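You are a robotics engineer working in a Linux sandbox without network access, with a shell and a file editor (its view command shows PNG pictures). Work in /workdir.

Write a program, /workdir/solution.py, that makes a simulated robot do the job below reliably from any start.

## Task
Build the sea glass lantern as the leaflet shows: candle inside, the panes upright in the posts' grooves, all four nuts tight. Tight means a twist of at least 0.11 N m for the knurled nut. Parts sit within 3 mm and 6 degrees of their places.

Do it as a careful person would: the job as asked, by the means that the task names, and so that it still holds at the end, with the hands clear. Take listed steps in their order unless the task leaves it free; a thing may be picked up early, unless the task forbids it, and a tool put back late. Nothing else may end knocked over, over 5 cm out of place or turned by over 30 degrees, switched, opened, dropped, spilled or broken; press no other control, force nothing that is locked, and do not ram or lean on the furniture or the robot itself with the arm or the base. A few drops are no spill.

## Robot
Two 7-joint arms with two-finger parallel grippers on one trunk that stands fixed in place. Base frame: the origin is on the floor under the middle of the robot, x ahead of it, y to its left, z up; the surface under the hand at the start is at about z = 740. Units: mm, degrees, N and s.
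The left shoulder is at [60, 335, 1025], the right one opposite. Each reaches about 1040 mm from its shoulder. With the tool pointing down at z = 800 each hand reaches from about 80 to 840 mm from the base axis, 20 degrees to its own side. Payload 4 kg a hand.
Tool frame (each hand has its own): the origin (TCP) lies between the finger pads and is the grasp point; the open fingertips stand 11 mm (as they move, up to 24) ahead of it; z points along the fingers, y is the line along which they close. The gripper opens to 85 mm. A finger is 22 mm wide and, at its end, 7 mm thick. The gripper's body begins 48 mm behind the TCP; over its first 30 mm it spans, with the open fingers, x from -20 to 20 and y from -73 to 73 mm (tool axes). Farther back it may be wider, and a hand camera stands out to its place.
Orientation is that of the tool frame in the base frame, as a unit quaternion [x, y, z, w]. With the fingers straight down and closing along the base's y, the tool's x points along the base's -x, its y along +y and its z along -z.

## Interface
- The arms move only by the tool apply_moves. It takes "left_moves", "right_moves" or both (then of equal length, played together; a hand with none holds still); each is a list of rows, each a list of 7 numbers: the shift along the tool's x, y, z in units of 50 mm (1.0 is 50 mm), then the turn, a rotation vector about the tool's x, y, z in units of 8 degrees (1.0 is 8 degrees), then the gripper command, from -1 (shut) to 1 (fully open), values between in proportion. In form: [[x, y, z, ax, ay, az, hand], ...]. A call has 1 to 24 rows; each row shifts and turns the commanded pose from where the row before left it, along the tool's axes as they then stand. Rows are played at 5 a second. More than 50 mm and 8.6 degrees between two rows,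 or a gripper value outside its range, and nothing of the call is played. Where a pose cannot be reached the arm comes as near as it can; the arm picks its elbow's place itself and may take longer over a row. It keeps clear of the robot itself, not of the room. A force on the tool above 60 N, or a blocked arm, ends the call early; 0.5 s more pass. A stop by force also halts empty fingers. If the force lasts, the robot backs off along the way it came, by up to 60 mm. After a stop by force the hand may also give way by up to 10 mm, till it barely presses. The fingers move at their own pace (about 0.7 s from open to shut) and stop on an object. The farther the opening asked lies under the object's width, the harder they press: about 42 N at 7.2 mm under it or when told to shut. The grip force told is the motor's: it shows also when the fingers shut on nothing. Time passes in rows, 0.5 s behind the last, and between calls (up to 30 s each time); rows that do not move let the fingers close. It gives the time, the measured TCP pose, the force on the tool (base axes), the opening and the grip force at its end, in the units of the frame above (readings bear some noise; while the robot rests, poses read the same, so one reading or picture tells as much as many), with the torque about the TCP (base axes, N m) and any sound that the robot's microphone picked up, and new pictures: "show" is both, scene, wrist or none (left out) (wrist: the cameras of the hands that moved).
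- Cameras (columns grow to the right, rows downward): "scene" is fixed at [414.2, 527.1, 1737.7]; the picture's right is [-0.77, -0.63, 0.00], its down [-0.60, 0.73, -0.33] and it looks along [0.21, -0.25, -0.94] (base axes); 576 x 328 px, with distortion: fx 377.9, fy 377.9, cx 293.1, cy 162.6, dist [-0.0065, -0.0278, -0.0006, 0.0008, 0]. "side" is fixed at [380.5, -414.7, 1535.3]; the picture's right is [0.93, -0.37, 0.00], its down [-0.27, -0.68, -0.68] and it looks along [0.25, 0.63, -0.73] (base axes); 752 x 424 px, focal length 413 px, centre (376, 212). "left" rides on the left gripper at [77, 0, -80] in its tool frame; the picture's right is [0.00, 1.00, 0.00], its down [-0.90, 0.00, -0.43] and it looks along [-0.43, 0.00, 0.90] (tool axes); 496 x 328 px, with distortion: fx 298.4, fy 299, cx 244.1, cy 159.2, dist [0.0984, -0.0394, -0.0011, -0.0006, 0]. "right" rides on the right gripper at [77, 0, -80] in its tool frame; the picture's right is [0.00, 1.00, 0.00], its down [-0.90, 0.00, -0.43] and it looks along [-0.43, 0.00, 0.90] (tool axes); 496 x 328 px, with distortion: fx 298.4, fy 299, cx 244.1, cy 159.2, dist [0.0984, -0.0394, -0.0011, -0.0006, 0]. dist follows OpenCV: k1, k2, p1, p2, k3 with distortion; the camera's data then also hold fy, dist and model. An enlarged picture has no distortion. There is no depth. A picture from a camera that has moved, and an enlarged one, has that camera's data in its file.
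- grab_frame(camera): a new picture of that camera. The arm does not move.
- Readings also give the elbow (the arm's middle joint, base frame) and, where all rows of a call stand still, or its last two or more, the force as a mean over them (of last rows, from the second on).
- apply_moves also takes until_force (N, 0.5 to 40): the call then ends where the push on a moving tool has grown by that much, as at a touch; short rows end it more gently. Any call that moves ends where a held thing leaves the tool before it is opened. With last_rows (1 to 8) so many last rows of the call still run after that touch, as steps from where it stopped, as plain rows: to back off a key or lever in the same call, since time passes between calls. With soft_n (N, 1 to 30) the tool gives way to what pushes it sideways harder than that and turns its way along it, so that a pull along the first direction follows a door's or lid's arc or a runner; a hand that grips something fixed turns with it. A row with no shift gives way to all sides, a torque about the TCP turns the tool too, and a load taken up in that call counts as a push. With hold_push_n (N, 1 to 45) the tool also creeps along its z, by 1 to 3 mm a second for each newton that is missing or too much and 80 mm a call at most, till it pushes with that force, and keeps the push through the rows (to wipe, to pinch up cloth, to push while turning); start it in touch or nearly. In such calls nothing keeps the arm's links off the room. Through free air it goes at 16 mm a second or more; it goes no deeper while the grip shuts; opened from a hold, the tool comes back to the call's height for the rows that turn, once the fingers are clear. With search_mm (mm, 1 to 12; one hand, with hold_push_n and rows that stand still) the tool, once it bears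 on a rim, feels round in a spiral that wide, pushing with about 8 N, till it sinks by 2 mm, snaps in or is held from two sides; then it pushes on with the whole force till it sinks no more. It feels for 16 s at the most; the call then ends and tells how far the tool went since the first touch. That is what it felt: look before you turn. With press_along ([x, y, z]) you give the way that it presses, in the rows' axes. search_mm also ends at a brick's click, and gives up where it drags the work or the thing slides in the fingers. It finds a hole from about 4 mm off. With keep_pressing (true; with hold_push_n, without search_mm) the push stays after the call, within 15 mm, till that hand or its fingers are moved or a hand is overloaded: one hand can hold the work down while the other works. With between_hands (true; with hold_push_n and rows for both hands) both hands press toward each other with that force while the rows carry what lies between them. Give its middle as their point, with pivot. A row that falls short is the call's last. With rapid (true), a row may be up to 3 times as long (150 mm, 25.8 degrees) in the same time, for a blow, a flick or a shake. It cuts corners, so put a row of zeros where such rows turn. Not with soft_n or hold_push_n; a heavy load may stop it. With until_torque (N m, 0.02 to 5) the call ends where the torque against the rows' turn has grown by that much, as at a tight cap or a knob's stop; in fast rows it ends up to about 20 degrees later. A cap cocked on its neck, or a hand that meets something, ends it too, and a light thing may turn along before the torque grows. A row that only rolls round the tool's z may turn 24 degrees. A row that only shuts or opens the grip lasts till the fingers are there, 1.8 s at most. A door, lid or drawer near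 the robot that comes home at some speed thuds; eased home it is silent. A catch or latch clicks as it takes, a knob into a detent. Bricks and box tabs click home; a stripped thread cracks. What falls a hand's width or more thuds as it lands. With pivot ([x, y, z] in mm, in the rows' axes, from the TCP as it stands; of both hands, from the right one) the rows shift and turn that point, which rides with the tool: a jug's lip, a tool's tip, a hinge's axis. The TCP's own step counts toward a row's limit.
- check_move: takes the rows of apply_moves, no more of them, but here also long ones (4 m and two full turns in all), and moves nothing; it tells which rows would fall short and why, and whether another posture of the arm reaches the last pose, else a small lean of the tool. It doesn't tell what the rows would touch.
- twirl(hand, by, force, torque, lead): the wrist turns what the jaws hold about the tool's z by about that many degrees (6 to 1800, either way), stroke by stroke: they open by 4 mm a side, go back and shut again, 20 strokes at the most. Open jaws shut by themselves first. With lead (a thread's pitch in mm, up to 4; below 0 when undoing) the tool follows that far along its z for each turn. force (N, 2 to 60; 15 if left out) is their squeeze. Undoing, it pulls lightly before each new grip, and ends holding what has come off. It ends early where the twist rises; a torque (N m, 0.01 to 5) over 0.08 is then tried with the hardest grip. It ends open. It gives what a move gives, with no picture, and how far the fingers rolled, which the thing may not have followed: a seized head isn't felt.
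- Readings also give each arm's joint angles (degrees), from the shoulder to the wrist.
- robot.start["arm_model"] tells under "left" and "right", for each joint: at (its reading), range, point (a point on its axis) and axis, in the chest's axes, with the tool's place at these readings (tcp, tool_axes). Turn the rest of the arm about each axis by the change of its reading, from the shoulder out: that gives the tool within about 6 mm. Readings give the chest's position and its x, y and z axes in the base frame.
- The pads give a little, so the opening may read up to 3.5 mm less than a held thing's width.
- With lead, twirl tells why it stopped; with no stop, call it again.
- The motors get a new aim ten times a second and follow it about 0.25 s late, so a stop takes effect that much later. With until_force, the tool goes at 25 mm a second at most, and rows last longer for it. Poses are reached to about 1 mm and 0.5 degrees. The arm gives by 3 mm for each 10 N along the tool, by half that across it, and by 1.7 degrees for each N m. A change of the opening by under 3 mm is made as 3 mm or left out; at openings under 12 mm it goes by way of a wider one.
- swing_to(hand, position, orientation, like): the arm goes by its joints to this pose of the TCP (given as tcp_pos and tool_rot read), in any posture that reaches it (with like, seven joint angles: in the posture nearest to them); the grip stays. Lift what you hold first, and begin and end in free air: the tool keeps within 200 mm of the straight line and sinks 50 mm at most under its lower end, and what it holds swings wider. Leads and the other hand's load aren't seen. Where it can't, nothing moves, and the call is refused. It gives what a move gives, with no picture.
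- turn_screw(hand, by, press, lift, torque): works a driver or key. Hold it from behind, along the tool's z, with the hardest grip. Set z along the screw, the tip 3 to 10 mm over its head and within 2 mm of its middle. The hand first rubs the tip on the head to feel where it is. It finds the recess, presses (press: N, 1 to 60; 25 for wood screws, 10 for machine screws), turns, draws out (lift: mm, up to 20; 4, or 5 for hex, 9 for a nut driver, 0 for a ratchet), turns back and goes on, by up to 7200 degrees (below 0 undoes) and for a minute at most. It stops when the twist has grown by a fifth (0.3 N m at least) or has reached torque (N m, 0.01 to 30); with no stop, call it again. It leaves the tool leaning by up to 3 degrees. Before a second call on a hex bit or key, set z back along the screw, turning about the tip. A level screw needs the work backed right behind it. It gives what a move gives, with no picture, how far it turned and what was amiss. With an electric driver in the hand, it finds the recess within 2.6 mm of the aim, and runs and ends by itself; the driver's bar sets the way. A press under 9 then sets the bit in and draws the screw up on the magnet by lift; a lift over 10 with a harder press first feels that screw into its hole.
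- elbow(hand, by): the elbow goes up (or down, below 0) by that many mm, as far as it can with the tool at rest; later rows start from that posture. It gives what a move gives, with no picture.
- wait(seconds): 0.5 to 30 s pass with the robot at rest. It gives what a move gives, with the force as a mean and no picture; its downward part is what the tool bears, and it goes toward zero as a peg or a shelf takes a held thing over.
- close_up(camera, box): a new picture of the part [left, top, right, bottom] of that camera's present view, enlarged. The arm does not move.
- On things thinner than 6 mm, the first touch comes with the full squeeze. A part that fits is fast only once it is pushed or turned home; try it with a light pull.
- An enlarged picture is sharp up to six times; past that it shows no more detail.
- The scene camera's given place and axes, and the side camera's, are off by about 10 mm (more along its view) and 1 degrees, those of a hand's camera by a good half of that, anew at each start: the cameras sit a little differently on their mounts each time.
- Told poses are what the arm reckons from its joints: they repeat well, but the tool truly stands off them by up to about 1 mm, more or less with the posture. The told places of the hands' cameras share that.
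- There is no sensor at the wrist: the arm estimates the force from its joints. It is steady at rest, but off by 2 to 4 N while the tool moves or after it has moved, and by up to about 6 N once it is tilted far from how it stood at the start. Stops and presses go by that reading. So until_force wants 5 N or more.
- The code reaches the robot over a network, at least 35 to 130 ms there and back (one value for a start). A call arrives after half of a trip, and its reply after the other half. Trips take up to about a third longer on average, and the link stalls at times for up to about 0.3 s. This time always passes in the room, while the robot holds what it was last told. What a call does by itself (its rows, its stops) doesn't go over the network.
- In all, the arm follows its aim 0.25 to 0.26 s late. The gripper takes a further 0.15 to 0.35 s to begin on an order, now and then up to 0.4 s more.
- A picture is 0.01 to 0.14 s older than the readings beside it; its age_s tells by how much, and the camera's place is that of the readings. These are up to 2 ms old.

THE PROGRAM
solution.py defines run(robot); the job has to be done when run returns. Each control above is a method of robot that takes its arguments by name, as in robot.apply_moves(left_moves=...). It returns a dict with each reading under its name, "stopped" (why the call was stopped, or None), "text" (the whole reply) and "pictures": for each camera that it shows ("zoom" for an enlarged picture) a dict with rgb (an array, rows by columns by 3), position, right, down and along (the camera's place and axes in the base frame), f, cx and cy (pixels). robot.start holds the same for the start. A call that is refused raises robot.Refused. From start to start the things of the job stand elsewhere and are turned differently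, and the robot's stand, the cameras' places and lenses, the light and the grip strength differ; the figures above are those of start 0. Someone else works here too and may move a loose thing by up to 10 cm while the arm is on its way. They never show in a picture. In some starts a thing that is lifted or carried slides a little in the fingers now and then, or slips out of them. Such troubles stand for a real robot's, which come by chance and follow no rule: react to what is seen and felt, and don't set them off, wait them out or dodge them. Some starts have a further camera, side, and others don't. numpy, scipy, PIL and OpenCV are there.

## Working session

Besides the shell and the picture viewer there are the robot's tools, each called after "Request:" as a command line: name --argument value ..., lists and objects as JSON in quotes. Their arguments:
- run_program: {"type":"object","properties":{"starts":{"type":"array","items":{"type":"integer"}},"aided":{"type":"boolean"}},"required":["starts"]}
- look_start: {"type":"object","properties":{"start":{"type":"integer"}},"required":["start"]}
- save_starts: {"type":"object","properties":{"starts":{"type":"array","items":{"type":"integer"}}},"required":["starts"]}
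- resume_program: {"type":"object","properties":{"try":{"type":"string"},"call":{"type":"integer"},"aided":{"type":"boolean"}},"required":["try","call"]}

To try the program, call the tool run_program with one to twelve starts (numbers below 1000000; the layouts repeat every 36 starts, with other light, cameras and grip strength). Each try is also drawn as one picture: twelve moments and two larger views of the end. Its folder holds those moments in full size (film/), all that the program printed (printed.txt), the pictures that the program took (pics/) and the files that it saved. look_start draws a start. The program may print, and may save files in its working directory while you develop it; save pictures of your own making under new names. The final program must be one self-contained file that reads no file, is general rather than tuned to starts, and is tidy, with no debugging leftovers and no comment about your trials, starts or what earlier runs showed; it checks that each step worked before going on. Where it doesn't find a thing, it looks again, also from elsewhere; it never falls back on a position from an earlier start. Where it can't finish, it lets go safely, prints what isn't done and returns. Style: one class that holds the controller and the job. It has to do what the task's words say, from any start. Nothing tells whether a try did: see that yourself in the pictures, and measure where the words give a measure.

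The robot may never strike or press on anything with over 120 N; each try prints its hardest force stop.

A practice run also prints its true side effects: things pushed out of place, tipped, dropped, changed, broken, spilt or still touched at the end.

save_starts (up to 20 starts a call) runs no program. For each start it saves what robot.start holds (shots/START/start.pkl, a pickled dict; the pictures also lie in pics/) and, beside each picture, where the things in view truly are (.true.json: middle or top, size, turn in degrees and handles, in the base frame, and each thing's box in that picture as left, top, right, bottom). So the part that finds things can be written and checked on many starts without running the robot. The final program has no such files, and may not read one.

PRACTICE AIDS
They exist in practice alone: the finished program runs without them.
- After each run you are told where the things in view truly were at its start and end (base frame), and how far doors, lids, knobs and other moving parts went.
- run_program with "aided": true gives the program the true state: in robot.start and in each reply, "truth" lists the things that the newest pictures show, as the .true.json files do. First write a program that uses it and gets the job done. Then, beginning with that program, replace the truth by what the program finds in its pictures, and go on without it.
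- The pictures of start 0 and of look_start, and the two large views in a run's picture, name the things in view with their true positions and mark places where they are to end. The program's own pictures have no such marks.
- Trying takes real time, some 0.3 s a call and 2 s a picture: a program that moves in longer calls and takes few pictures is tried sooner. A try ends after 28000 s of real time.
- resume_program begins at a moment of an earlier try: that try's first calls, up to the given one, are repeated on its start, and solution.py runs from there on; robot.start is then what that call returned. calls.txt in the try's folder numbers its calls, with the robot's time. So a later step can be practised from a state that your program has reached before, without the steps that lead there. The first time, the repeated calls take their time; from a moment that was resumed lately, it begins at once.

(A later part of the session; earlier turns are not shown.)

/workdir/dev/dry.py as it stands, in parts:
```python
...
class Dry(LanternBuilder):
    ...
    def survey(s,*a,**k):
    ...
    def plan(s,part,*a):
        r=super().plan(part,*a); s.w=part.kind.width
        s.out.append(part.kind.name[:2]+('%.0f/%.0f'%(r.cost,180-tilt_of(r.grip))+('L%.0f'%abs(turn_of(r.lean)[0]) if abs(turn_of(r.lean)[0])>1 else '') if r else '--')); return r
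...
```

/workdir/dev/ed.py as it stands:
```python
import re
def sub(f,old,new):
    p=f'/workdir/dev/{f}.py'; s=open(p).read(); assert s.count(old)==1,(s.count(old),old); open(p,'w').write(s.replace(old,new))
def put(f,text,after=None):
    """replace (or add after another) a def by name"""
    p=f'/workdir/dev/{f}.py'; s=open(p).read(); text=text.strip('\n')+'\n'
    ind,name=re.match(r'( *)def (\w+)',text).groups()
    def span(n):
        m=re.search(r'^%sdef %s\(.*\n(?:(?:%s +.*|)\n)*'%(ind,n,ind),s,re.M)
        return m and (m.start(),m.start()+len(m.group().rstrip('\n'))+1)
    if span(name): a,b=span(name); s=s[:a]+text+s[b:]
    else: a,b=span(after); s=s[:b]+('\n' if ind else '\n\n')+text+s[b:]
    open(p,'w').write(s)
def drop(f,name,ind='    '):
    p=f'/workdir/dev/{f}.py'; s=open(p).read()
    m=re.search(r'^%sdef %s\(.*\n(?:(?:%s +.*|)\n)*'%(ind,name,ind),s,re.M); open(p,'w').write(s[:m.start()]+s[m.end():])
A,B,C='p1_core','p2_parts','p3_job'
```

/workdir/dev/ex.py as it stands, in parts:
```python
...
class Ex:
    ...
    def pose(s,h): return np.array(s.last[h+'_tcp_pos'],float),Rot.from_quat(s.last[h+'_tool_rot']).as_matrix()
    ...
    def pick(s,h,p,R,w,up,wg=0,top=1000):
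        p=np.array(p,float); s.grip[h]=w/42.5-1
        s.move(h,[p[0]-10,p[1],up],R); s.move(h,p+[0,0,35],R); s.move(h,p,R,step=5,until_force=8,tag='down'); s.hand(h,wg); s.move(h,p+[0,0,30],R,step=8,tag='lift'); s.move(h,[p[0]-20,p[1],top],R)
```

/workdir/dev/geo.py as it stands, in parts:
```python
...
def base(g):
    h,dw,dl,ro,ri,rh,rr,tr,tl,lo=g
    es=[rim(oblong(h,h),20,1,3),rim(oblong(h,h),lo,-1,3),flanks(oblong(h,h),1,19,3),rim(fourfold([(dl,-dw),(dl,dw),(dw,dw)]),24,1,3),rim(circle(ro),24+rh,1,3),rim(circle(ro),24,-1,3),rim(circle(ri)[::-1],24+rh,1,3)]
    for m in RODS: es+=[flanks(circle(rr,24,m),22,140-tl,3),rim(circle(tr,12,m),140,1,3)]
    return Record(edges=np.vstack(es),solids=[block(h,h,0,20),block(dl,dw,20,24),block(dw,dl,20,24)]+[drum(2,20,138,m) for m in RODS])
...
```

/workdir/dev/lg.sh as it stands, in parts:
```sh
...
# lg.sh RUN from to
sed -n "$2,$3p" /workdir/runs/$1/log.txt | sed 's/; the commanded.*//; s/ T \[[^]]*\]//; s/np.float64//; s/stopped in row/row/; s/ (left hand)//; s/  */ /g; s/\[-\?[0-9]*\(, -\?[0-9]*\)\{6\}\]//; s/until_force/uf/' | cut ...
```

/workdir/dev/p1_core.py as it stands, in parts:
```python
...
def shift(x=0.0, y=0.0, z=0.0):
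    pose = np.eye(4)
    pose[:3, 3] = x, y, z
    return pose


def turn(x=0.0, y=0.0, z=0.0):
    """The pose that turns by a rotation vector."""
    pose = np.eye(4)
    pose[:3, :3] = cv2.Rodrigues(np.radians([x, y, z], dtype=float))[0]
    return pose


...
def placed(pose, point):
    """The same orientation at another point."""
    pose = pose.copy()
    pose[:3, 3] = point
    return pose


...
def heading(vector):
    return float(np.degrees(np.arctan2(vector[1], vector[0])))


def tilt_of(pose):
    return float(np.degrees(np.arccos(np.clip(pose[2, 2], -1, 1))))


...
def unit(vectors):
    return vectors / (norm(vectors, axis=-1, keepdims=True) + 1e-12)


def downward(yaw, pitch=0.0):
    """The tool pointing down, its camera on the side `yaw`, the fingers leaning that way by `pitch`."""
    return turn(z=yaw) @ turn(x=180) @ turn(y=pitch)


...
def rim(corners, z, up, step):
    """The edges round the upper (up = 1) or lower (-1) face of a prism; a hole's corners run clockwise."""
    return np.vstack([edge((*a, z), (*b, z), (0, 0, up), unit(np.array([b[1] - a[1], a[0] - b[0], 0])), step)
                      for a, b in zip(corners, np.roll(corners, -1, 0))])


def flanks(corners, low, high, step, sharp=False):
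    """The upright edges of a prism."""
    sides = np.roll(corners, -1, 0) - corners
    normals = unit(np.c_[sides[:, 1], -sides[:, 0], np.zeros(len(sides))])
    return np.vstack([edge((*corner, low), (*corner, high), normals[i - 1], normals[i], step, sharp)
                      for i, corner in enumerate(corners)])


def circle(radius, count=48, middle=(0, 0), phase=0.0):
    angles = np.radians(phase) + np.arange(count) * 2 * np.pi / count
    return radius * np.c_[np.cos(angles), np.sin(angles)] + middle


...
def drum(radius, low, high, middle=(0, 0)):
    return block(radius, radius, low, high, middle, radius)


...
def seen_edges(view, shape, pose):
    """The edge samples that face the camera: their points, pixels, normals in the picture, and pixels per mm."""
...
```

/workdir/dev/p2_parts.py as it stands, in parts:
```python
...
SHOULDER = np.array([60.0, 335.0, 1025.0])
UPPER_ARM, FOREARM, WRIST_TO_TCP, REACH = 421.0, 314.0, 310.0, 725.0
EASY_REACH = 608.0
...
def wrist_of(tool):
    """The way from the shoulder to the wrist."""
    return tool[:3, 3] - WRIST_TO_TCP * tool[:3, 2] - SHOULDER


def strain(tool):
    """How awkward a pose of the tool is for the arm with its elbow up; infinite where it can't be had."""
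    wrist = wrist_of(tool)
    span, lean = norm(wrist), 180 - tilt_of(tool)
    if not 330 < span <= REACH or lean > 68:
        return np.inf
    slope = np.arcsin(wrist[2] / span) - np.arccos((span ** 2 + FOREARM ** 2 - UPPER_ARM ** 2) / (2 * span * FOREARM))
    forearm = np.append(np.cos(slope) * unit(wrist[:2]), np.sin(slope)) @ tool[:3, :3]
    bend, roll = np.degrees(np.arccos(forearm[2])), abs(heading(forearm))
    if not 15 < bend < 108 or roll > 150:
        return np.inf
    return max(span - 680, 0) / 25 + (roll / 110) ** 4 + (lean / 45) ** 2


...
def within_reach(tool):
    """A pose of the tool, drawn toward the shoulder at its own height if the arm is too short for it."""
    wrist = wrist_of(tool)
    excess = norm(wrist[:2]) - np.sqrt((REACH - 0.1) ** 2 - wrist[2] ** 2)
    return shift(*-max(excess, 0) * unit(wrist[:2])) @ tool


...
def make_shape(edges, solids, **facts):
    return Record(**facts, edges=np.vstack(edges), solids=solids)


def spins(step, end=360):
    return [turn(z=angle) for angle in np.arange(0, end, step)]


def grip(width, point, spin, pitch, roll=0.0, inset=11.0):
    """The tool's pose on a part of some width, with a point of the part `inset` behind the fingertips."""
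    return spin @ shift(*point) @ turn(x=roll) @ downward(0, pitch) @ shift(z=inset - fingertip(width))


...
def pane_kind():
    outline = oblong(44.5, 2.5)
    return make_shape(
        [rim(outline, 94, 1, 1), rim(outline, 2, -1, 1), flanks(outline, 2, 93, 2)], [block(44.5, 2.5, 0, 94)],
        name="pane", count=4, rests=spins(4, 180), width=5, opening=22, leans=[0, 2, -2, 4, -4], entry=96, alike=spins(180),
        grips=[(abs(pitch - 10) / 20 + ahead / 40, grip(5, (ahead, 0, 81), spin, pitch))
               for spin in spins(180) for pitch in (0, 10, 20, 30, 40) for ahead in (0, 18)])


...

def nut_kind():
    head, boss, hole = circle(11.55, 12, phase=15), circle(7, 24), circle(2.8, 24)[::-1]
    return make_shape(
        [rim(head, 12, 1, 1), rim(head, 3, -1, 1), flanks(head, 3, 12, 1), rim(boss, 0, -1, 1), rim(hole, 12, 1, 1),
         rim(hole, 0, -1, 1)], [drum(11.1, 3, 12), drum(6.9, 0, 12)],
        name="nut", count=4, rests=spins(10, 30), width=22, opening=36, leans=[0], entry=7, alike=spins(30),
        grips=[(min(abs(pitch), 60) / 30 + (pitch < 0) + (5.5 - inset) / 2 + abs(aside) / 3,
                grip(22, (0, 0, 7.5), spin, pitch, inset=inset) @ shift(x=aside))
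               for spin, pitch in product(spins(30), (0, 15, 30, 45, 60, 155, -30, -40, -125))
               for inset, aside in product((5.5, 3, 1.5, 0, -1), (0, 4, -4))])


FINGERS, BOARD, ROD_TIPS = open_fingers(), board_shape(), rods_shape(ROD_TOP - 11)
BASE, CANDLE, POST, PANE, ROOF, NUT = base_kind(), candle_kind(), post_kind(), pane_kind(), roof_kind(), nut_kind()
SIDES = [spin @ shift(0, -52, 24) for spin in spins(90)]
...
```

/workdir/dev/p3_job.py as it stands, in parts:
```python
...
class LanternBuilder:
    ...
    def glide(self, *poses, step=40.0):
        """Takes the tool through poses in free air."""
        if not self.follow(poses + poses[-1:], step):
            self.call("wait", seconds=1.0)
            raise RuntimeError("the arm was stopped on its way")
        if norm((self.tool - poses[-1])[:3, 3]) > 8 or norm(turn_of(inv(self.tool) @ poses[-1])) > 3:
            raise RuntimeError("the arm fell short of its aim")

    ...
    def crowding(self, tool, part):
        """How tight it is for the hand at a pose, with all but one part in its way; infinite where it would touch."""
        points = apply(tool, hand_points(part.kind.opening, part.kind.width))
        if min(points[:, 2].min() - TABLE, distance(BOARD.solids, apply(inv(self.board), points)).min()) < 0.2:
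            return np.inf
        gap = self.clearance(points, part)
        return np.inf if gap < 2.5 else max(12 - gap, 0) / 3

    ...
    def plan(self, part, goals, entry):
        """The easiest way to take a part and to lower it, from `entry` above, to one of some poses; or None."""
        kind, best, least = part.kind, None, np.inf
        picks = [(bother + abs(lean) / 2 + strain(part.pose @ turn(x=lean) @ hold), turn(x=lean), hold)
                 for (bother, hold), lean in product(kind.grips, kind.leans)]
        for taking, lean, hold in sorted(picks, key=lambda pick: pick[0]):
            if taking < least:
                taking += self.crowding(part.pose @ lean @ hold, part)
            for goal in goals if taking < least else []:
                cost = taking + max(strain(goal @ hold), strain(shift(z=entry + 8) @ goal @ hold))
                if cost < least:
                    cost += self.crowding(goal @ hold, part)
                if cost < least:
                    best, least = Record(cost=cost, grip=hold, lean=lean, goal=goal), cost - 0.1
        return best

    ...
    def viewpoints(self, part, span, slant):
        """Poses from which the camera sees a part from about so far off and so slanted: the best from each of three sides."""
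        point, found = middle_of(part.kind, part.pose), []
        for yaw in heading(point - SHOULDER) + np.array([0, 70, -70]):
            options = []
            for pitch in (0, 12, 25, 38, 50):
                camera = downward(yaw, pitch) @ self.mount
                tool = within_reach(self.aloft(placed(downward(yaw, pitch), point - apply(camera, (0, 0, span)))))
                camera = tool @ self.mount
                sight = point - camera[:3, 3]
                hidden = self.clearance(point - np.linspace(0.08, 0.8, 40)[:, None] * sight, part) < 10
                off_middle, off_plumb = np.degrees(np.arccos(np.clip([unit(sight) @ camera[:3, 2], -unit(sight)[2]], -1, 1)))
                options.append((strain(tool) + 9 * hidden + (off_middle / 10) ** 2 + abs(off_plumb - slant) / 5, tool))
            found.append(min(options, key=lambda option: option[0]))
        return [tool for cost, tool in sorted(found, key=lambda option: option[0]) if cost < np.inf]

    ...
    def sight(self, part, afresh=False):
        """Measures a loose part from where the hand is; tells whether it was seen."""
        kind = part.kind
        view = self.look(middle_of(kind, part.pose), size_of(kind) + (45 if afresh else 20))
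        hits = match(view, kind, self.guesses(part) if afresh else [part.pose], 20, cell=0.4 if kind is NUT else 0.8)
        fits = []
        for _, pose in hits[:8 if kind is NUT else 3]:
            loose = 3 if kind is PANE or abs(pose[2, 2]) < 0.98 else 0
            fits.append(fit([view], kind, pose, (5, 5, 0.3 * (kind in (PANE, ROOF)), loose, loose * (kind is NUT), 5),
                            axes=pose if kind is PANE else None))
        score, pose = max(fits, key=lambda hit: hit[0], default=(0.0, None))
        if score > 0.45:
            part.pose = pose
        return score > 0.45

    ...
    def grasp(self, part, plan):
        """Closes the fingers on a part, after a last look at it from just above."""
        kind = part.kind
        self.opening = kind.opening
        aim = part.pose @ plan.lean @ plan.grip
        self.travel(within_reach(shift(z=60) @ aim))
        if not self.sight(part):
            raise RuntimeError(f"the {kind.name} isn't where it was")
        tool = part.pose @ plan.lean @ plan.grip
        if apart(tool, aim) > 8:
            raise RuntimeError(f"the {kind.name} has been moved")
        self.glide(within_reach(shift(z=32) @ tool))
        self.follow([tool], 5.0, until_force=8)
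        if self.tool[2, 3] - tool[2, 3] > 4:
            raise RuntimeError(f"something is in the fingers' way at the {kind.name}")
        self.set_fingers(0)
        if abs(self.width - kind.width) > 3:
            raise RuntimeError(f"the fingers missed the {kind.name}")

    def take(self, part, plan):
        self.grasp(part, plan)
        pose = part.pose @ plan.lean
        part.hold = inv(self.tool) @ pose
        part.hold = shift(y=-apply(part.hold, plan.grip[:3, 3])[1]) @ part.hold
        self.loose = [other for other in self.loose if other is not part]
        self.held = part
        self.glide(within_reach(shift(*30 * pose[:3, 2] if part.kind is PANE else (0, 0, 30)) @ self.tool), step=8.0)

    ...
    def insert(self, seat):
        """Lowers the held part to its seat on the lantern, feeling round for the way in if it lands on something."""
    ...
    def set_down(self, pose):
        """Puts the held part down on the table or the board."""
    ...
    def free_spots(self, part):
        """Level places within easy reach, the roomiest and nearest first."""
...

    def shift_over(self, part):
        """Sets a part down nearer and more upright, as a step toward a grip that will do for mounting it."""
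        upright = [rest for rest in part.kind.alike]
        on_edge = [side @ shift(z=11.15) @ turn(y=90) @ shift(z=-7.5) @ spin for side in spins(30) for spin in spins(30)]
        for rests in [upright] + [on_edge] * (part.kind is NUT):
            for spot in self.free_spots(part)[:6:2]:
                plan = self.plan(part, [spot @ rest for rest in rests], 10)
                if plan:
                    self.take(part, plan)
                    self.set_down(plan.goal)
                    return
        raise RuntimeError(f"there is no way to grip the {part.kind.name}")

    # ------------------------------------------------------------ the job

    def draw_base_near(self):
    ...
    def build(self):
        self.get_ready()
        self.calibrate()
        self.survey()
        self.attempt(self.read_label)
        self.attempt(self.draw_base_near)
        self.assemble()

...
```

```bash
cd /workdir; for s in 47 49; do grep -B1 " Q " runs/016_start$s/log.txt | grep apply | head -23 | sed 's/  */ /g' | awk '{print $5,$6,$7,$9,$10,$11,$15,$17,$18}' | paste -sd'|' | fold -w 250; grep twirl runs/016_start$s/log.txt | sed 's/ F .* w / w /; s/  */ /g' | cut -c1-200; done; grep -h "grasp_force\| w " runs/00[5-8]*/printed.txt runs/00[5-8]*/log.txt 2>/dev/null | grep -oE "w [0-9.]+ [0-9.]+" | awk '$3>10' | sort | uniq -c | sort -k4 -n | tail -5; for s in 016_start45 016_start47 016_start49 016_start58 013_start36; do grep -oE " w [0-9.]+ [0-9.]+" runs/$s/log.txt | awk '$3>10{k=int($2+0.5); n[k]++; s[k]+=$3} END{for(k in n) printf "%s:%.1f ",k,s[k]/n[k]; print ""}'; done
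```

```text
[639. 352.1 907.9] [-0.1, -0.1, 1.7] 0.03] 22.8 26.9|[639. 352. 907.9] [0.4, 0.2, 2.7] 0.0] 22.8 26.3|[639.1 352.1 907.8] [0.4, 0.1, 2.2] -0.11] 22.0 26.8|[639. 351.7 907.8] [0.0, -1.2, 2.0] 0.11] 21.3 26.8|[639.1 351.8 907.8] [1.0, 0.0, 2.9] 0.12] 2
1.7 27.3|[639.1 351.7 907.8] [0.5, -0.6, 1.5] 0.12] 21.7 26.8|[639.3 352. 907.6] [2.1, 0.8, 1.0] 0.08] 22.4 26.3|[638.2 351.2 907.5] [-2.0, -0.6, 1.8] 0.14] 22.8 26.6|[638.9 351.4 907.9] [0.5, 0.5, 1.1] 0.0] 22.8 27.3|[638.6 351.5 908.1] [-1.3, -0.1,
 1.5] -0.09] 22.4 26.6|[638.6 351.5 908.3] [-0.8, -0.6, 0.5] -0.04] 21.7 27.0|[638.7 351.5 908.6] [-0.3, 0.3, 0.6] 0.13] 22.0 26.8|[638.7 351.7 908.7] [-1.0, 1.4, 1.0] 0.1] 22.8 26.9|[638.8 351.7 908.5] [0.1, 0.8, 0.3] 0.02] 22.8 26.9|[638.8 351.7 90
8.5] [0.4, 1.2, 1.0] -0.04] 22.8 26.9|[638.8 351.8 908.4] [-0.6, -0.3, 1.2] -0.12] 22.0 26.0|[638.8 351.8 908.4] [-0.4, -0.5, 1.4] 0.03] 21.3 26.6|[638.9 351.8 908.4] [0.6, -0.9, 0.7] 0.16] 22.0 26.8|[639. 351.8 908.3] [0.7, -0.4, 0.5] 0.1] 22.8 26.9
|[638.9 352.4 908.2] [2.6, 0.3, 0.4] 0.07] 22.8 26.9|[638.9 351.9 908.2] [1.3, 1.7, 0.2] -0.04] 22.8 26.7|[639.2 351.6 908.2] [0.5, -0.3, 3.1] -0.14] 22.0 26.0|[639.1 351.7 908.2] [3.2, -0.9, 1.3] 0.1] 21.7 26.4
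 470.5 .263 twirl 0 {'torque': 0.2} [638.7 351.5 911.4] w 33.6 0.0 [-21, 48, -39, 68, 30, 72, 161] fingers rolled: 890.0 | strokes: 6
 541.5 .264 twirl 0 {'torque': 0.2} [639.3 351.9 910. ] w 32.5 0.0 [-22, 49, -41, 68, 30, 72, 161] fingers rolled: 900.0 | strokes: 6
 589.9 .265 twirl 0 {'torque': 0.2} [638.2 352.2 908.9] w 32.5 0.1 [-6, 42, -5, 70, 3, 67, 29] fingers rolled: 373.0 | strokes: 5 | stopped: the twist at the wrist rose to the torque asked for
 745.5 .328 twirl 0 {'torque': 0.2} [573.5 270.7 912.4] w 33.6 0.2 [-21, 45, -51, 83, 35, 69, 176] fingers rolled: 920.0 | strokes: 6
 816.2 .329 twirl 0 {'torque': 0.2} [574.2 270.7 910.4] w 32.5 0.1 [-22, 46, -53, 82, 37, 71, 176] fingers rolled: 900.0 | strokes: 6
 855.4 .330 twirl 0 {'torque': 0.2} [573.8 271.2 909.9] w 32.5 0.0 [-17, 42, -42, 82, 28, 68, 138] fingers rolled: 336.0 | strokes: 4 | stopped: the twist at the wrist rose to the torque asked for
[665.1 348.1 908.7] [-0.1, 1.1, 1.1] -0.01] 22.1 42.1|[665.2 348.1 908.7] [0.0, 0.6, 1.4] 0.13] 22.1 42.3|[665.3 348.1 908.7] [-1.0, 1.4, 1.9] 0.34] 22.1 41.8|[665.4 348. 908.6] [-1.7, 2.6, 0.6] 0.41] 22.7 41.5|[665.5 348.2 908.5] [0.1, 2.6, 0.9] 0.1
6] 22.7 41.6|[665.5 348. 908.5] [-0.2, 2.1, 1.2] -0.06] 22.7 42.2|[665.7 348.1 908.5] [-0.1, 1.9, 1.1] -0.13] 22.1 42.0|[665.6 347.9 908.4] [-0.2, 2.1, 1.0] 0.11] 21.3 42.1|[665.7 347.9 908.4] [-0.3, 1.9, 2.0] 0.18] 21.6 41.7|[666.2 348. 908.3] [-0.1
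, 0.4, 1.1] 0.3] 22.1 41.5|[666. 347.8 908.2] [-0.2, -0.4, 0.4] 0.28] 22.7 41.7|[665.8 347.8 908.1] [1.9, -0.5, 0.7] 0.22] 22.7 41.4|[665.6 347.6 908.4] [-0.9, 2.1, 0.8] -0.06] 22.4 42.3|[665.5 347.6 908.3] [0.4, 1.1, 0.6] -0.3] 22.1 41.4|[665.7 347.
5 908.3] [-2.3, 0.5, 0.5] 0.3] 21.6 41.6|[665.8 347.5 908.2] [0.0, -0.6, 0.5] 0.31] 22.4 41.9|[665.3 347.9 908.2] [-3.0, 0.7, 0.4] 0.28] 22.7 42.3|[665.5 348. 908.3] [-3.1, 0.8, 0.9] 0.13] 22.7 42.2|[665.8 347.6 908.3] [-0.1, 1.1, 1.8] 0.02] 22.4 41.
5|[665.7 347.8 908.3] [-2.4, 1.3, 0.5] -0.11] 21.6 41.6|[665.7 347.8 908.3] [-0.6, 2.2, 1.4] 0.37] 21.6 42.0|[665.8 347.9 908.2] [-1.4, 3.0, 2.4] 0.22] 22.4 41.7|[665.6 348.3 908.2] [-0.6, 2.1, 0.8] 0.12] 22.7 41.9
 537.0 .285 twirl 0 {'torque': 0.2} [665. 347.5 911. ] w 33.3 0.0 [-19, 52, -40, 60, 31, 77, 167] fingers rolled: 910.0 | strokes: 6
 607.6 .286 twirl 0 {'torque': 0.2} [665.5 347.7 908.2] w 32.5 0.0 [-17, 52, -36, 60, 29, 77, 158] fingers rolled: 890.0 | strokes: 6
 656.9 .287 twirl 0 {'torque': 0.2} [665.4 347.9 908.2] w 32.5 0.1 [-4, 47, -5, 60, 4, 73, 31] fingers rolled: 373.0 | strokes: 5 | stopped: the twist at the wrist rose to the torque asked for
 809.8 .350 twirl 0 {'torque': 0.2} [565.7 318.3 911.8] w 33.3 0.1 [-26, 43, -50, 85, 35, 68, 175] fingers rolled: 910.0 | strokes: 6
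 881.8 .351 twirl 0 {'torque': 0.2} [565.2 318.8 909.9] w 32.5 0.1 [-27, 43, -51, 86, 36, 67, 175] fingers rolled: 900.0 | strokes: 6
 930.9 .352 twirl 0 {'torque': 0.2} [565. 318.6 909.7] w 32.5 0.1 [-6, 34, -12, 87, 8, 59, 43] fingers rolled: 373.0 | strokes: 5 | stopped: the twist at the wrist rose to the torque asked for
      1 w 22.7 42.2
      5 w 22.1 42.2
      1 w 22.1 42.3
      1 w 22.1 42.6
      1 w 22.1 42.7
21:24.9 22:24.9 38:24.6 48:24.6 
5:24.7 12:26.7 21:26.9 22:26.7 23:26.8 38:26.8 
5:39.5 12:41.9 21:41.7 22:41.8 23:41.9 38:41.7 
5:37.5 12:39.8 22:39.8 37:39.6 
0:21.3 5:23.8 12:25.8 22:25.9 38:25.5 
```

```bash
cd /workdir; for s in 45 49; do n=$(grep -n "fingers' way" runs/016_start$s/log.txt | head -1 | cut -d: -f1); sed -n "$((n-8)),$((n))p" runs/016_start$s/log.txt | sed 's/; the commanded.*//; s/ T \[[^]]*\]//; s/  */ /g' | cut -c1-250; done; grep -E "= (plan|sight pane)" runs/016_start45/log.txt | tail -4 | cut -c1-170;  grep -A14 -m1 "lean', np.float64(-4" runs/016_start49/log.txt | tail -0; n=$(grep -n "> take pane" runs/016_start49/log.txt | sed -n 2p | cut -d: -f1); sed -n "$((n-2)),$((n+7))p" runs/016_start49/log.txt | sed 's/; the commanded.*//; s/ T \[[^]]*\]//; s/  */ /g' | cut -c1-200; grep -m2 "= sight nut" runs/016_start58/log.txt;  grep -m2 "= gauge nut" runs/016_start58/log.txt
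```

```text
 255.8 .157 apply 10 [732.7 486.3 940.7] F [1.8, -2.3, -1.4] w 34.5 0.0 [-7, 36, 10, 90, -21, 18, 19] 
 255.8 = sight pane v [59] 0.84 [803.61 494.81 752.05] y90.1 t1.6 TRUE [801.0, 494.0] 752.0 -90.0 0
 255.8 = plan ('4.9', 'pick', '[794.35 492.42 845.81] y91.1 t168.5', 'place', '[602.95 249.64 870.7 ] y-98.9 t170.0', 'lean', np.float64(-4.0))
 255.8 > take pane rt463
 260.0 .159 apply 15 [783.3 490.3 905.7] F [-0.2, -0.7, 0.8] w 22.3 0.0 [-3, 68, 39, 20, -28, 88, -75] 
 260.0 = sight pane v [60] 0.89 [800.97 494.22 751.96] y90.0 t0.2 TRUE [801.0, 494.0] 752.0 -90.0 0
 261.2 .161 apply 2 [782.5 490.1 877.5] F [-0.9, -0.2, -0.7] w 22.3 0.1 [-3, 70, 39, 20, -27, 87, -75] 
 262.9 .162 apply 7 {'until_force': 8} [789.7 491.2 871.2] F [-0.9, -1.0, 0.5] w 22.3 0.2 [-4, 71, 38, 18, -28, 87, -76] stopped in row 5 (left hand): TOUCH
 262.9 !! take something is in the fingers' way at the pane
 206.6 .131 apply 11 [731.4 530. 940. ] F [-1.0, 2.8, 0.4] w 33.9 0.1 [-10, 37, 11, 88, -23, 19, 20] 
 206.6 = sight pane v [52] 0.84 [804.24 544.2 752.06] y90.0 t1.7 TRUE [801.0, 544.0] 752.0 -90.0 0
 206.6 = plan ('5.4', 'pick', '[794.98 539.57 845.21] y92.0 t159.2', 'place', '[678.37 301.77 870.68] y-73.5 t160.0', 'lean', np.float64(-4.0))
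 206.6 > take pane rt396
 210.8 .133 apply 15 [786.1 538. 905.1] F [-1.8, 1.3, -0.7] w 22.1 0.0 [-1, 69, 47, 22, -26, 84, -74] 
 210.8 = sight pane v [53] 0.91 [801.97 543.67 752.06] y90.0 t0.4 TRUE [801.0, 544.0] 752.0 -90.0 0
 212.1 .135 apply 2 [786.6 537.8 877.6] F [0.2, 2.4, -0.1] w 22.1 0.0 [-2, 72, 47, 19, -26, 85, -75] 
 213.6 .136 apply 7 {'until_force': 8} [792.4 538.3 872.1] F [-0.6, 2.1, -0.9] w 22.1 0.1 [-2, 73, 46, 18, -26, 84, -76] stopped in row 5 (left hand): TOUCH
 213.6 !! take something is in the fingers' way at the pane
 398.1  = plan None
 398.1   = plan None
 398.1   = plan None
 398.1   = plan None
 264.6 = sight pane v [60] 0.66 [806.03 543.57 751.98] y89.9 t0.0 TRUE [803.0, 544.0] 752.0 -90.0 3
 264.6 = plan ('11.7', 'pick', '[799.64 534.95 843.03] y93.3 t139.8', 'place', '[677.44 305.51 867.28] y-73.5 t140.0', 'lean', np.float64(-4.0))
 264.6 > take pane rt482
 268.6 .153 apply 14 [792.7 535.5 903. ] F [0.1, 2.1, -0.9] w 22.1 0.1 [9, 78, 76, 21, -35, 85, -79] 
 268.6 = sight pane v [61] 0.63 [807.18 543.79 751.96] y90.0 t0.7 TRUE [803.0, 544.0] 752.0 -90.0 3
 269.7 .155 apply 2 [799.2 533.9 875.5] F [-0.4, 2.2, -0.8] w 22.1 0.1 [10, 80, 76, 22, -35, 82, -81] 
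 271.8 .156 apply 7 {'until_force': 8} [799.5 535.4 842.5] F [-0.2, 2.8, -0.2] w 22.1 0.0 [10, 82, 78, 23, -38, 80, -82] 
 273.0 .157 apply 1 [797.1 535.4 842.2] F [-3.6, 2.3, 1.0] w 5.3 39.8 [10, 82, 78, 23, -38, 81, -81] 
 274.6 .158 apply 5 [796.9 535. 873.1] F [0.1, 3.8, -1.7] w 4.8 39.8 [10, 80, 78, 23, -37, 82, -80] 
 274.6 > insert pane rt495
 367.8   = sight nut v [87] 0.93 [ 591.12 -154.79  740.  ] y0.3 t0.0 TRUE [591.0, -155.0] 740.0 15.0 180
 374.1   = sight nut v [88] 0.68 [ 591.02 -155.91  740.  ] y0.4 t0.0 TRUE [591.0, -155.0] 740.0 15.0 180
 384.2   = gauge nut v [90] 0.64 [548.09 187.71 947.5 ] y40.3 t0.3 TRUE [548.0, 187.0] 950.0 56.0 180
```

```bash
cd /workdir; python3 dev/fv.py 016_start58 3 560 87r 87 88r 88 90 94r
```

```text
(no output)
```

View /workdir/tmp/a.png

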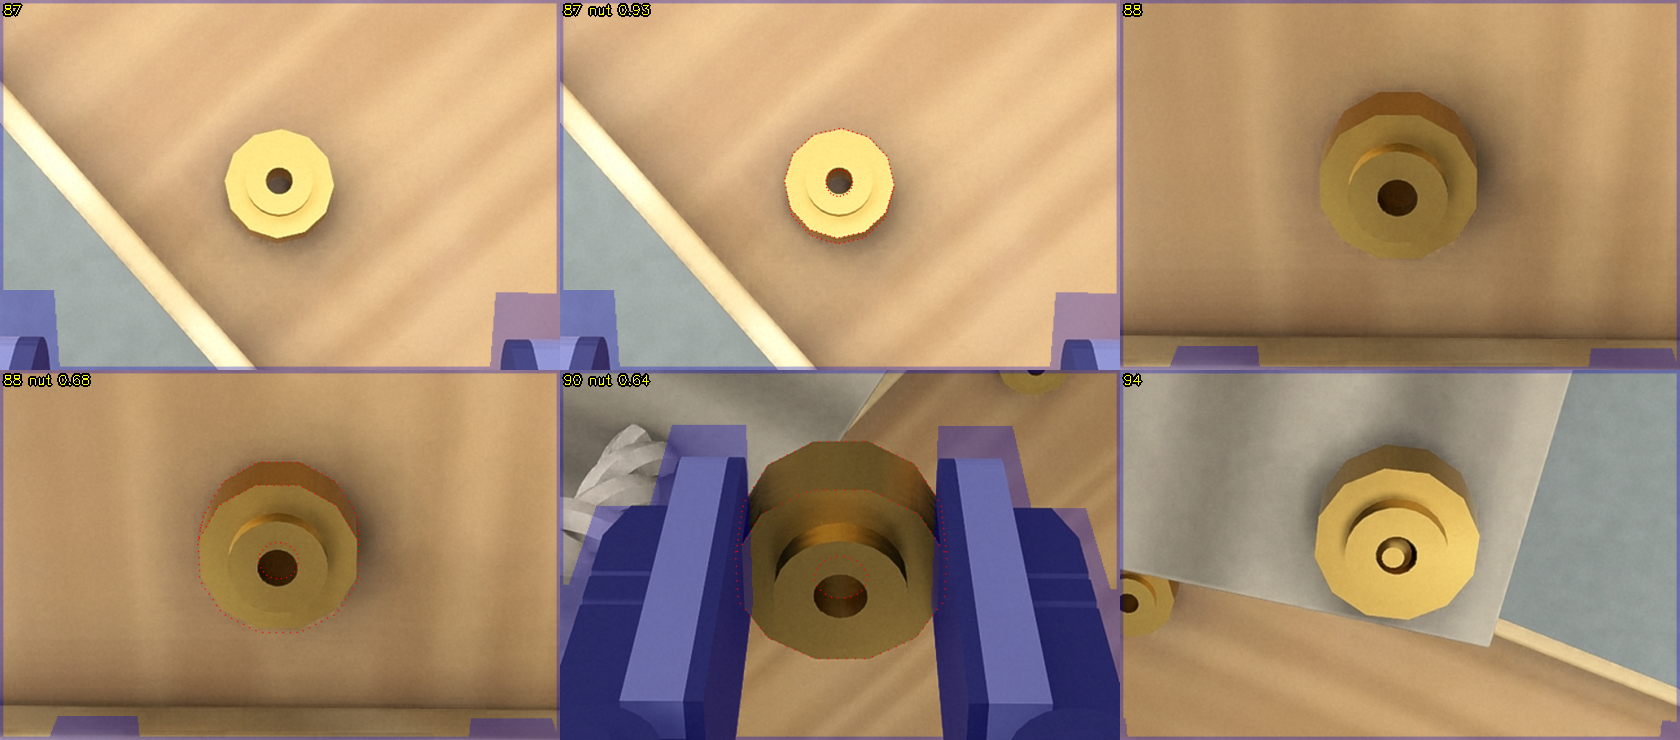

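```bash
cd /workdir; python3 - <<'E'
import sys; sys.path.insert(0,'dev')
from ed import *
put(B,'''
def nut_kind():
    """Its grips come from all sides; each keeps the pads' corners off the table, however the nut lies."""
    head, boss, hole = circle(11.55, 12, phase=15), circle(7, 24), circle(2.8, 24)[::-1]
    slants = [(0, 0, 5.5), (15, 3, 4), (30, 5.5, 3.7), (45, 5.5, 3), (60, 4.6, 1.5), (90, 0, 5.5), (120, 0, 4.5),
              (180, 0, 3), (-165, 5.5, 1.6), (-150, 7, 1.1), (-120, 7.6, 0.2), (-90, 0, 5.5), (-60, 0, 4.5), (-30, 0.5, 0.5)]
    return make_shape(
        [rim(head, 12, 1, 1), rim(head, 3, -1, 1), flanks(head, 3, 12, 1), rim(boss, 0, -1, 1), rim(boss, 3, 0, 1),
         rim(hole, 12, 1, 0.4), rim(hole, 0, -1, 0.4)], [drum(11.1, 3, 12), drum(6.9, 0, 12)],
        name="nut", count=4, rests=spins(10, 30), width=22, opening=36, leans=[0], entry=7, alike=spins(30),
        grips=[(min(abs(pitch), 60) / 30 + (5.5 - inset) / 2, grip(22, (0, 0, 7.5), spin, pitch, inset=inset) @ shift(x=aside))
               for spin, (pitch, aside, inset) in product(spins(30), slants)])
''')
sub(B,"310.0, 725.0","310.0, 728.0")
sub(B,"leans=[0, 2, -2, 4, -4]","leans=[0, 2, -2, 3, -3, 4, -4]")
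sub(C,'''        picks = [(bother + abs(lean) / 2 + strain(part.pose @ turn(x=lean) @ hold), turn(x=lean), hold)
                 for (bother, hold), lean in product(kind.grips, kind.leans)]
        for taking, lean, hold in sorted(picks, key=lambda pick: pick[0]):
            if taking < least:
''','''        picks = []
        for (bother, hold), angle in product(kind.grips, kind.leans):
            lean = turn(x=angle)
            tool, up = part.pose @ lean @ hold, 36 * (part.pose @ lean if kind is PANE else np.eye(4))[:3, 2]
            picks.append((bother + abs(angle) / 2 + max(strain(tool), strain(shift(*up) @ tool)), lean, hold, up))
        for taking, lean, hold, up in sorted(picks, key=lambda pick: pick[0]):
            if taking < least:
''')
sub(C,"Record(cost=cost, grip=hold, lean=lean, goal=goal)","Record(cost=cost, grip=hold, lean=lean, up=up, goal=goal)")
sub(C,"        self.glide(within_reach(shift(z=32) @ tool))\n","        self.glide(shift(*plan.up) @ tool)\n")
sub(C,"self.glide(within_reach(shift(*30 * pose[:3, 2] if part.kind is PANE else (0, 0, 30)) @ self.tool), step=8.0)","self.glide(shift(*plan.up) @ self.tool, step=8.0)")
sub(C,'''        score, pose = max(fits, key=lambda hit: hit[0], default=(0.0, None))
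        if score > 0.45:''','''        score, pose = max(fits, key=lambda hit: (hit[0] - 0.4) * len(seen_edges(view, kind, hit[1])[0]), default=(0.0, None))
        if score > 0.45:''')
sub(C,"abs(off_plumb - slant) / 5, tool))","((off_plumb - slant) / (5 if part.kind is NUT else 10)) ** 2, tool))")
E
cat dev/dry.py
```

```text
"""kinematic dry run on all layouts with vision stubbed"""
import sys,json,glob,pickle,time; sys.path.insert(0,'/workdir/dev')
from vt import NOM
from p3_job import *
def things(s):
    T={}
    for f in glob.glob(f'/workdir/shots/{s}/pics/*.true.json'):
        j=json.load(open(f))
        for t in (j if isinstance(j,list) else j['things']): T[(t['name'],tuple(t['centre']))]=t
    return list(T.values())
class Dry(LanternBuilder):
    def __init__(s,n):
        super().__init__(Record(start=pickle.load(open(f'/workdir/shots/{n}/start.pkl','rb')))); s.T=things(n); s.out=[]; s.n=0
    def get_ready(s): s.tool=placed(downward(0,10),(470,330,1020))
    def calibrate(s): s.mount=NOM; s.lens=Record(f=298.4,centre=np.array([244.,159]))
    def follow(s,poses,step,**k): s.n+=len(s.rows(s.tool,poses,step))+2.5; s.tool=poses[-1]; s.width=max(s.opening,s.w if hasattr(s,'w') else 0); return True
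    def picture(s,*a): return dict(rgb=np.zeros((324,496,3)),f=302.9,cx=248,cy=162)
    def survey(s,*a,**k):
        if s.board is not None: raise KeyError('resurvey')
        c=min(t['centre'] for t in s.T if 'post' in t['name']); s.board=shift(c[0]+105,c[1]-165,752)
        for t in s.T:
            for k in (BASE,CANDLE,POST,PANE,ROOF,NUT):
                if k.name in t['name']:
                    P=shift(*t['centre'][:2],t['foot_top_z'][0])@turn(z=90 if k is PANE else t.get('yaw') or 0)
                    if k is NUT:
                        P=P@turn(x=t.get('tilt',0))@turn(z=15*(t.get('tilt',0)<80)); P=shift(z=max(740,t['foot_top_z'][0])-apply(P,k.edges[:,:3])[:,2].min())@P
                    if k is BASE: s.base.pose=P
                    else: s.loose.append(Record(kind=k,pose=P,colour=t['name'].split()[0] if k is PANE else None))
        s.holders=[p.pose for p in s.loose if p.kind is PANE]; s.b0=s.base.pose
    def sight(s,*a,**k): return True
    sight_lantern=gauge=read_label=is_seated=sight
    def tighten(s,rod,*a):
        t=placed(downward(0),apply(s.base.pose,(*rod,133+26+18)))
        if strain(t)==np.inf: s.out.append('NUTFAR%.0f'%norm(wrist_of(t)))
    def plan(s,part,*a):
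        r=super().plan(part,*a); s.w=part.kind.width
        s.out.append(part.kind.name[:2]+('%.0f/%.0f'%(r.cost,180-tilt_of(r.grip))+('L%.0f'%abs(turn_of(r.lean)[0]) if abs(turn_of(r.lean)[0])>1 else '') if r else '--')); return r
if __name__=='__main__':
  for n in map(int,sys.argv[1:]) if sys.argv[1:] else range(36):
    d=Dry(n); t0=time.time()
    try: d.build()
    except (RuntimeError,KeyError) as e: d.out.append('FAIL %s'%e)
    print(n,'d%.0f>%.0f'%(apart(d.b0,d.base.pose),norm(d.base.pose[:2,3]-SHOULDER[:2])),' '.join(d.out),'%.0fs %.0fs'%(d.n/5,time.time()-t0),flush=True)
```

```bash
cd /workdir; sed -i 's/^    def tighten(s,rod,\*a):/    def raise_elbow(s): pass\n    def attempt(s,f,*a): return f(*a)\n    def tighten(s,rod,*a):/' dev/dry.py; export OMP_NUM_THREADS=1; (python3 dev/dry.py 1 5 6 9 13 22 > tmp/d1 &  python3 dev/dry.py 24 26 35 3 4 17 > tmp/d2; wait); cat tmp/d1 tmp/d2
```

```text
1 d0>622 ca1/0 po1/15 po1/15 po1/15 po1/15 pa2/10 pa1/10 pa0/10 pa3/10 ro3/17 nu2/0 nu2/0 nu3/0 nu3/0 346s 6s
5 d0>604 ca1/0 po2/15 po1/15 po1/15 po1/15 pa-- pa-- pa10/40L4 pa0/10 pa3/10 pa0/10 pa2/10 ro4/17 nu3/0 nu2/0 nu2/0 nu2/0 375s 6s
6 d0>586 ca3/15 po1/15 po1/15 po1/15 po1/15 pa3/20 pa1/10 pa0/10 pa1/10 ro2/16 nu2/0 nu-- nu-- nu-- nu-- nu-- nu-- nu-- FAIL there is no way to grip the nut 286s 3s
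9 d96>602 nu0/0 ba1/0 ca2/15 po1/15 po1/15 po1/15 po1/15 pa8/30L4 pa1/10 pa2/10 pa0/10 ro4/28 nu2/0 nu2/0 nu2/0 nu2/0 373s 7s
13 d0>574 ca1/0 po1/15 po1/15 po2/5 po1/15 pa8/30L4 pa1/10 pa1/10 pa0/10 ro4/20 nu2/0 nu2/0 nu2/0 nu2/0 350s 6s
22 d0>539 ca1/0 po1/15 po1/15 po1/15 po1/15 pa3/10 pa0/10 pa1/10 pa0/10 ro2/17 nu-- nu-- nu-- nu-- nu10/120 nu11/60 nu3/0 nu2/0 nu-- nu-- nu-- nu-- nu-- nu-- nu-- FAIL there is no way to grip the nut 360s 6s
24 d0>557 ca1/0 po1/15 po1/15 po1/15 po1/15 pa2/10 pa1/10 pa0/10 pa1/10 ro2/17 nu2/0 nu2/0 nu2/0 nu-- nu-- nu-- nu-- nu-- nu-- nu-- FAIL there is no way to grip the nut 324s 7s
26 d0>616 ca1/0 po1/15 po1/15 po1/15 po1/15 pa7/30L4 pa1/10 pa0/10 pa1/10 ro5/20 nu9/45 nu2/0 nu2/0 nu3/0 350s 4s
35 d0>594 ca2/15 po1/15 po2/15 po1/15 po2/5 pa7/30L4 pa2/10 pa0/10 pa1/10 ro5/20 nu5/30 nu2/0 nu2/0 nu11/60 372s 6s
3 d0>606 ca2/15 po1/15 po1/5 po1/15 po1/15 pa7/30L4 pa1/10 pa0/10 pa1/10 ro5/20 nu4/15 nu2/0 nu2/0 nu3/0 351s 5s
4 d80>607 ba0/0 ca1/0 po1/15 po1/15 po1/15 po1/15 pa7/30L4 pa2/10 pa0/10 pa1/10 ro5/20 nu2/0 nu4/0 nu2/0 nu3/0 366s 6s
17 d32>606 ba0/0 ca1/0 po1/15 po1/15 po1/15 po1/15 pa2/10 pa1/10 pa0/10 pa1/10 ro2/17 nu2/0 nu2/0 nu2/0 nu3/0 353s 7s
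```

```bash
cd /workdir; python3 - <<'E'
import sys; sys.path.insert(0,'dev')
from ed import *
put(C,'''
    def shift_over(self, part):
        """Sets a part down nearer, and more upright if it can, as a step toward a grip that will do for mounting it."""
        ways = [part.kind.alike]
        if part.kind is NUT:
            ways.append([side @ shift(z=11.15) @ turn(y=90) @ shift(z=-7.5) @ spin for side in NUT.alike for spin in NUT.alike])
            ways.append([shift(z=12) @ turn(y=180) @ spin for spin in NUT.alike])
        for rests, spot in product(ways, self.free_spots(part)[:9:2] if part.kind is not PANE else []):
            plan = self.plan(part, [spot @ rest for rest in rests], 10)
            if plan:
                self.take(part, plan)
                self.set_down(plan.goal)
                return
        raise RuntimeError(f"there is no way to grip the {part.kind.name}")
''')
E
cat > tmp/t.py <<'E'
import sys; sys.path.insert(0,'/workdir/dev')
from dry import *
def why(tool):
    wrist = wrist_of(tool); span=min(norm(wrist),734)
    slope = np.arcsin(wrist[2] / span) - np.arccos((span ** 2 + FOREARM ** 2 - UPPER_ARM ** 2) / (2 * span * FOREARM))
    forearm = np.append(np.cos(slope) * unit(wrist[:2]), np.sin(slope)) @ tool[:3, :3]
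    return 's%.0f b%.0f r%.0f'%(norm(wrist),np.degrees(np.arccos(forearm[2])), heading(forearm))
d=Dry(5); d.survey(); p=max([p for p in d.loose if p.kind is PANE],key=lambda p:p.pose[0,3]); print(d.base.pose[:3,3],heading(d.base.pose[:3,0]))
for pitch in (20,30,40,50):
  for ahead in (0,-15):
    g=grip(5,(ahead,0,81),np.eye(4),pitch); P=p.pose@turn(x=-4)
    print(pitch,ahead,why(P@g),why(P@shift(z=36)@g),'|',[(why(d.base.pose@s@a@g),why(shift(z=104)@d.base.pose@s@a@g)) for s in SIDES[1::2] for a in PANE.alike])
E
python3 tmp/t.py; export OMP_NUM_THREADS=1; (python3 dev/dry.py 6 22 > tmp/d1 &  python3 dev/dry.py 24  > tmp/d2; wait); cat tmp/d1 tmp/d2 | cut -c60-
```

```text
[664. 329. 752.] 88.0
20 0 s738 b87 r79 s742 b90 r78 | [('s730 b113 r174', 's757 b126 r174'), ('s516 b31 r-12', 's553 b47 r-10'), ('s513 b30 r7', 's550 b46 r5'), ('s728 b112 r-177', 's755 b126 r-176')]
20 -15 s735 b88 r80 s739 b90 r79 | [('s745 b117 r174', 's771 b126 r174'), ('s502 b29 r-12', 's539 b45 r-10'), ('s499 b29 r7', 's536 b45 r6'), ('s743 b117 r-177', 's769 b126 r-177')]
30 0 s728 b80 r87 s730 b85 r84 | [('s777 b125 r174', 's798 b134 r173'), ('s461 b13 r-27', 's497 b29 r-15'), ('s458 b12 r16', 's493 b28 r9'), ('s775 b125 r-177', 's796 b134 r-176')]
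30 -15 s726 b80 r88 s729 b84 r86 | [('s791 b125 r174', 's813 b134 r173'), ('s447 b11 r-31', 's483 b28 r-16'), ('s443 b10 r18', 's480 b27 r9'), ('s789 b125 r-177', 's811 b134 r-176')]
40 0 s722 b78 r95 s723 b81 r93 | [('s818 b133 r174', 's835 b141 r173'), ('s409 b10 r-150', 's442 b12 r-39'), ('s406 b9 r163', 's438 b10 r24'), ('s816 b133 r-176', 's833 b141 r-176')]
40 -15 s721 b79 r96 s722 b81 r94 | [('s833 b133 r174', 's850 b141 r173'), ('s395 b12 r-155', 's428 b11 r-44'), ('s391 b11 r166', 's425 b9 r28'), ('s831 b133 r-177', 's848 b141 r-176')]
50 0 s721 b79 r102 s720 b81 r100 | [('s855 b139 r173', 's866 b148 r172'), ('s365 b31 r-173', 's390 b13 r-149'), ('s360 b31 r176', 's386 b12 r162'), ('s853 b140 r-176', 's864 b148 r-175')]
50 -15 s721 b80 r102 s720 b82 r100 | [('s870 b139 r173', 's881 b148 r172'), ('s350 b32 r-174', 's376 b14 r-151'), ('s345 b33 r177', 's372 b13 r163'), ('s868 b140 r-176', 's879 b148 r-175')]
a0/10 pa1/10 ro2/16 nu2/0 nu-- nu-- nu-- nu-- nu-- nu-- nu-- nu-- nu-- nu-- nu-- nu4/180 nu-- nu-- nu-- nu-- nu-- nu-- nu11/120 nu10/60 nu2/0 nu2/0 402s 7s
a1/10 pa0/10 ro2/17 nu-- nu-- nu-- nu-- nu-- nu-- nu10/120 nu11/60 nu3/0 nu2/0 nu-- nu-- nu-- nu-- nu-- nu-- nu-- nu-- nu-- nu-- nu-- nu7/180 nu-- nu-- nu-- nu-- nu-- nu-- nu-- nu-- nu-- nu-- nu-- nu3/180 nu-- nu-- nu-- nu-- nu-- nu-- nu-- nu-- nu-- nu-- nu-- nu3/180 nu-- nu-- nu-- nu-- nu-- nu-- nu-- nu-- nu-- nu-- nu-- nu3/180 nu-- nu-- nu-- nu-- nu-- nu-- nu-- nu-- nu-- nu-- nu-- nu3/180 FAIL the nut doesn't come to lie so that it can be mounted 454s 15s
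a0/10 pa1/10 ro2/17 nu2/0 nu2/0 nu2/0 nu-- nu-- nu-- nu-- nu-- nu-- nu-- nu-- nu-- nu-- nu-- nu8/180 nu-- nu-- nu-- nu-- nu-- nu-- nu-- nu-- nu-- nu-- nu-- nu3/180 nu-- nu-- nu-- nu-- nu-- nu-- nu-- nu-- nu-- nu-- nu-- nu3/180 nu-- nu-- nu-- nu-- nu-- nu-- nu-- nu-- nu-- nu-- nu-- nu3/180 nu-- nu-- nu-- nu-- nu-- nu-- nu-- nu-- nu-- nu-- nu-- nu3/180 FAIL the nut doesn't come to lie so that it can be mounted 429s 15s
```

```bash
cd /workdir; python3 - <<'E'
import sys; sys.path.insert(0,'dev')
from ed import *
sub(B,"310.0, 728.0","310.0, 730.0")
sub(B,"if not 15 < bend < 108 or roll > 150:","if not 6 + roll / 10 < bend < 108 or roll > 150:")
sub(B,"for pitch in (0, 10, 20, 30, 40) for ahead in (0, 18)","for pitch in (0, 10, 20, 27, 32, 40) for ahead in (0, 18)")
E
sed -i '/^d=Dry(5)/,$d' tmp/t.py; cat >> tmp/t.py <<'E'
d=Dry(24)
try: d.build()
except RuntimeError: pass
p=d.loose[-1]; print(p.pose[:3,3], d.base.pose[:3,3],[s[:3,3] for s in d.free_spots(p)[:9:2]])
for b,g in NUT.grips[10::14]:
    T=p.pose@g; print('%.0f'%heading(T[:3,0]),'%.0f'%(180-tilt_of(T)),why(T),'%.1f %.1f'%(strain(T),d.crowding(T,p)),end=' | ')
    U=placed(downward(heading(T[:3,0]),-30),p.pose[:3,3]+(0,0,11.15))@shift(7.6,0,-24); print(why(U),'%.1f %.1f'%(strain(U),d.crowding(U,p)))
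E
python3 tmp/t.py
```

```text
[440. 100. 752.] [608. 236. 752.] [array([440., 100., 740.]), array([400.,  60., 740.]), array([400.,  20., 740.]), array([440., -20., 740.]), array([520., -20., 752.])]
-0 60 s275 b71 r-157 inf 0.0 | s602 b79 r18 0.4 0.0
-30 60 s194 b113 r-176 inf 0.0 | s621 b84 r1 0.4 0.0
-60 60 s261 b75 r154 inf 0.0 | s606 b80 r-16 0.4 0.0
-90 60 s398 b60 r-177 inf 1.1 | s558 b68 r-31 0.5 0.0
-120 60 s534 b76 r-157 inf inf | s485 b52 r-40 0.5 0.0
-150 60 s643 b98 r-153 inf inf | s396 b35 r-40 0.5 0.0
180 60 s714 b122 r-159 inf 0.0 | s314 b24 r-19 inf 0.0
150 60 s740 b138 r-178 inf 0.2 | s274 b26 r-0 inf 0.0
120 60 s719 b125 r160 inf 1.4 | s306 b24 r15 inf 0.0
90 60 s653 b101 r153 inf 1.1 | s386 b33 r39 0.5 0.0
60 60 s548 b78 r156 inf 0.0 | s475 b50 r41 0.5 0.0
30 60 s414 b61 r173 inf 0.0 | s551 b67 r32 0.5 inf
```

```bash
cd /workdir; python3 - <<'E'
import sys; sys.path.insert(0,'dev')
from ed import *
sub(B,'''(45, 5.5, 3), (60, 4.6, 1.5), (90, 0, 5.5), (120, 0, 4.5),
              (180, 0, 3), (-165, 5.5, 1.6), (-150, 7, 1.1), (-120, 7.6, 0.2), (-90, 0, 5.5), (-60, 0, 4.5), (-30, 0.5, 0.5)]''',
'''(42, 5.5, 3), (50, 2.9, 1.5), (65, 3, 3), (90, 0, 5.5),
              (120, 0, 4.5), (180, 0, 3), (-165, 5.5, 1.6), (-150, 7, 1.1), (-130, 6.3, -0.2), (-120, 7.6, 0.6),
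              (-90, 0, 5.5), (-60, 0, 4.5), (-40, -1.2, 1.2), (-30, 0, 1)]''')
E
python3 tmp/t.py | head -0; export OMP_NUM_THREADS=1; (python3 dev/dry.py 6 22 > tmp/d1 &  python3 dev/dry.py 24 5 35 > tmp/d2; wait); cat tmp/d1 tmp/d2 | sed 's/nu-- /-/g' | cut -c1-4,40-
```

```text
6 d01/15 pa3/20 pa1/10 pa0/10 pa1/10 ro2/16 nu2/0 -----------nu4/180 ------nu11/120 nu11/65 nu2/0 nu2/0 402s 7s
22 d1/15 pa3/10 pa0/10 pa1/10 pa0/10 ro2/17 ------nu10/120 nu11/65 nu3/0 nu2/0 -----------nu7/180 -----------nu3/180 -----------nu3/180 -----------nu3/180 -----------nu3/180 FAIL the nut doesn't come to lie so that it can be mounted 454s 17s
24 d1/15 pa2/10 pa1/10 pa0/10 pa1/10 ro2/17 nu2/0 nu2/0 nu2/0 -----------nu8/180 -----------nu3/180 -----------nu3/180 -----------nu3/180 -----------nu3/180 FAIL the nut doesn't come to lie so that it can be mounted 429s 16s
5 d0/15 pa-- FAIL there is no way to grip the pane 121s 2s
35 do2/5 pa5/20L4 pa2/10 pa0/10 pa1/10 ro5/20 nu5/30 nu2/0 nu2/0 nu10/50 372s 6sException ignored on flushing sys.stdout:
BrokenPipeError: [Errno 32] Broken pipe
```

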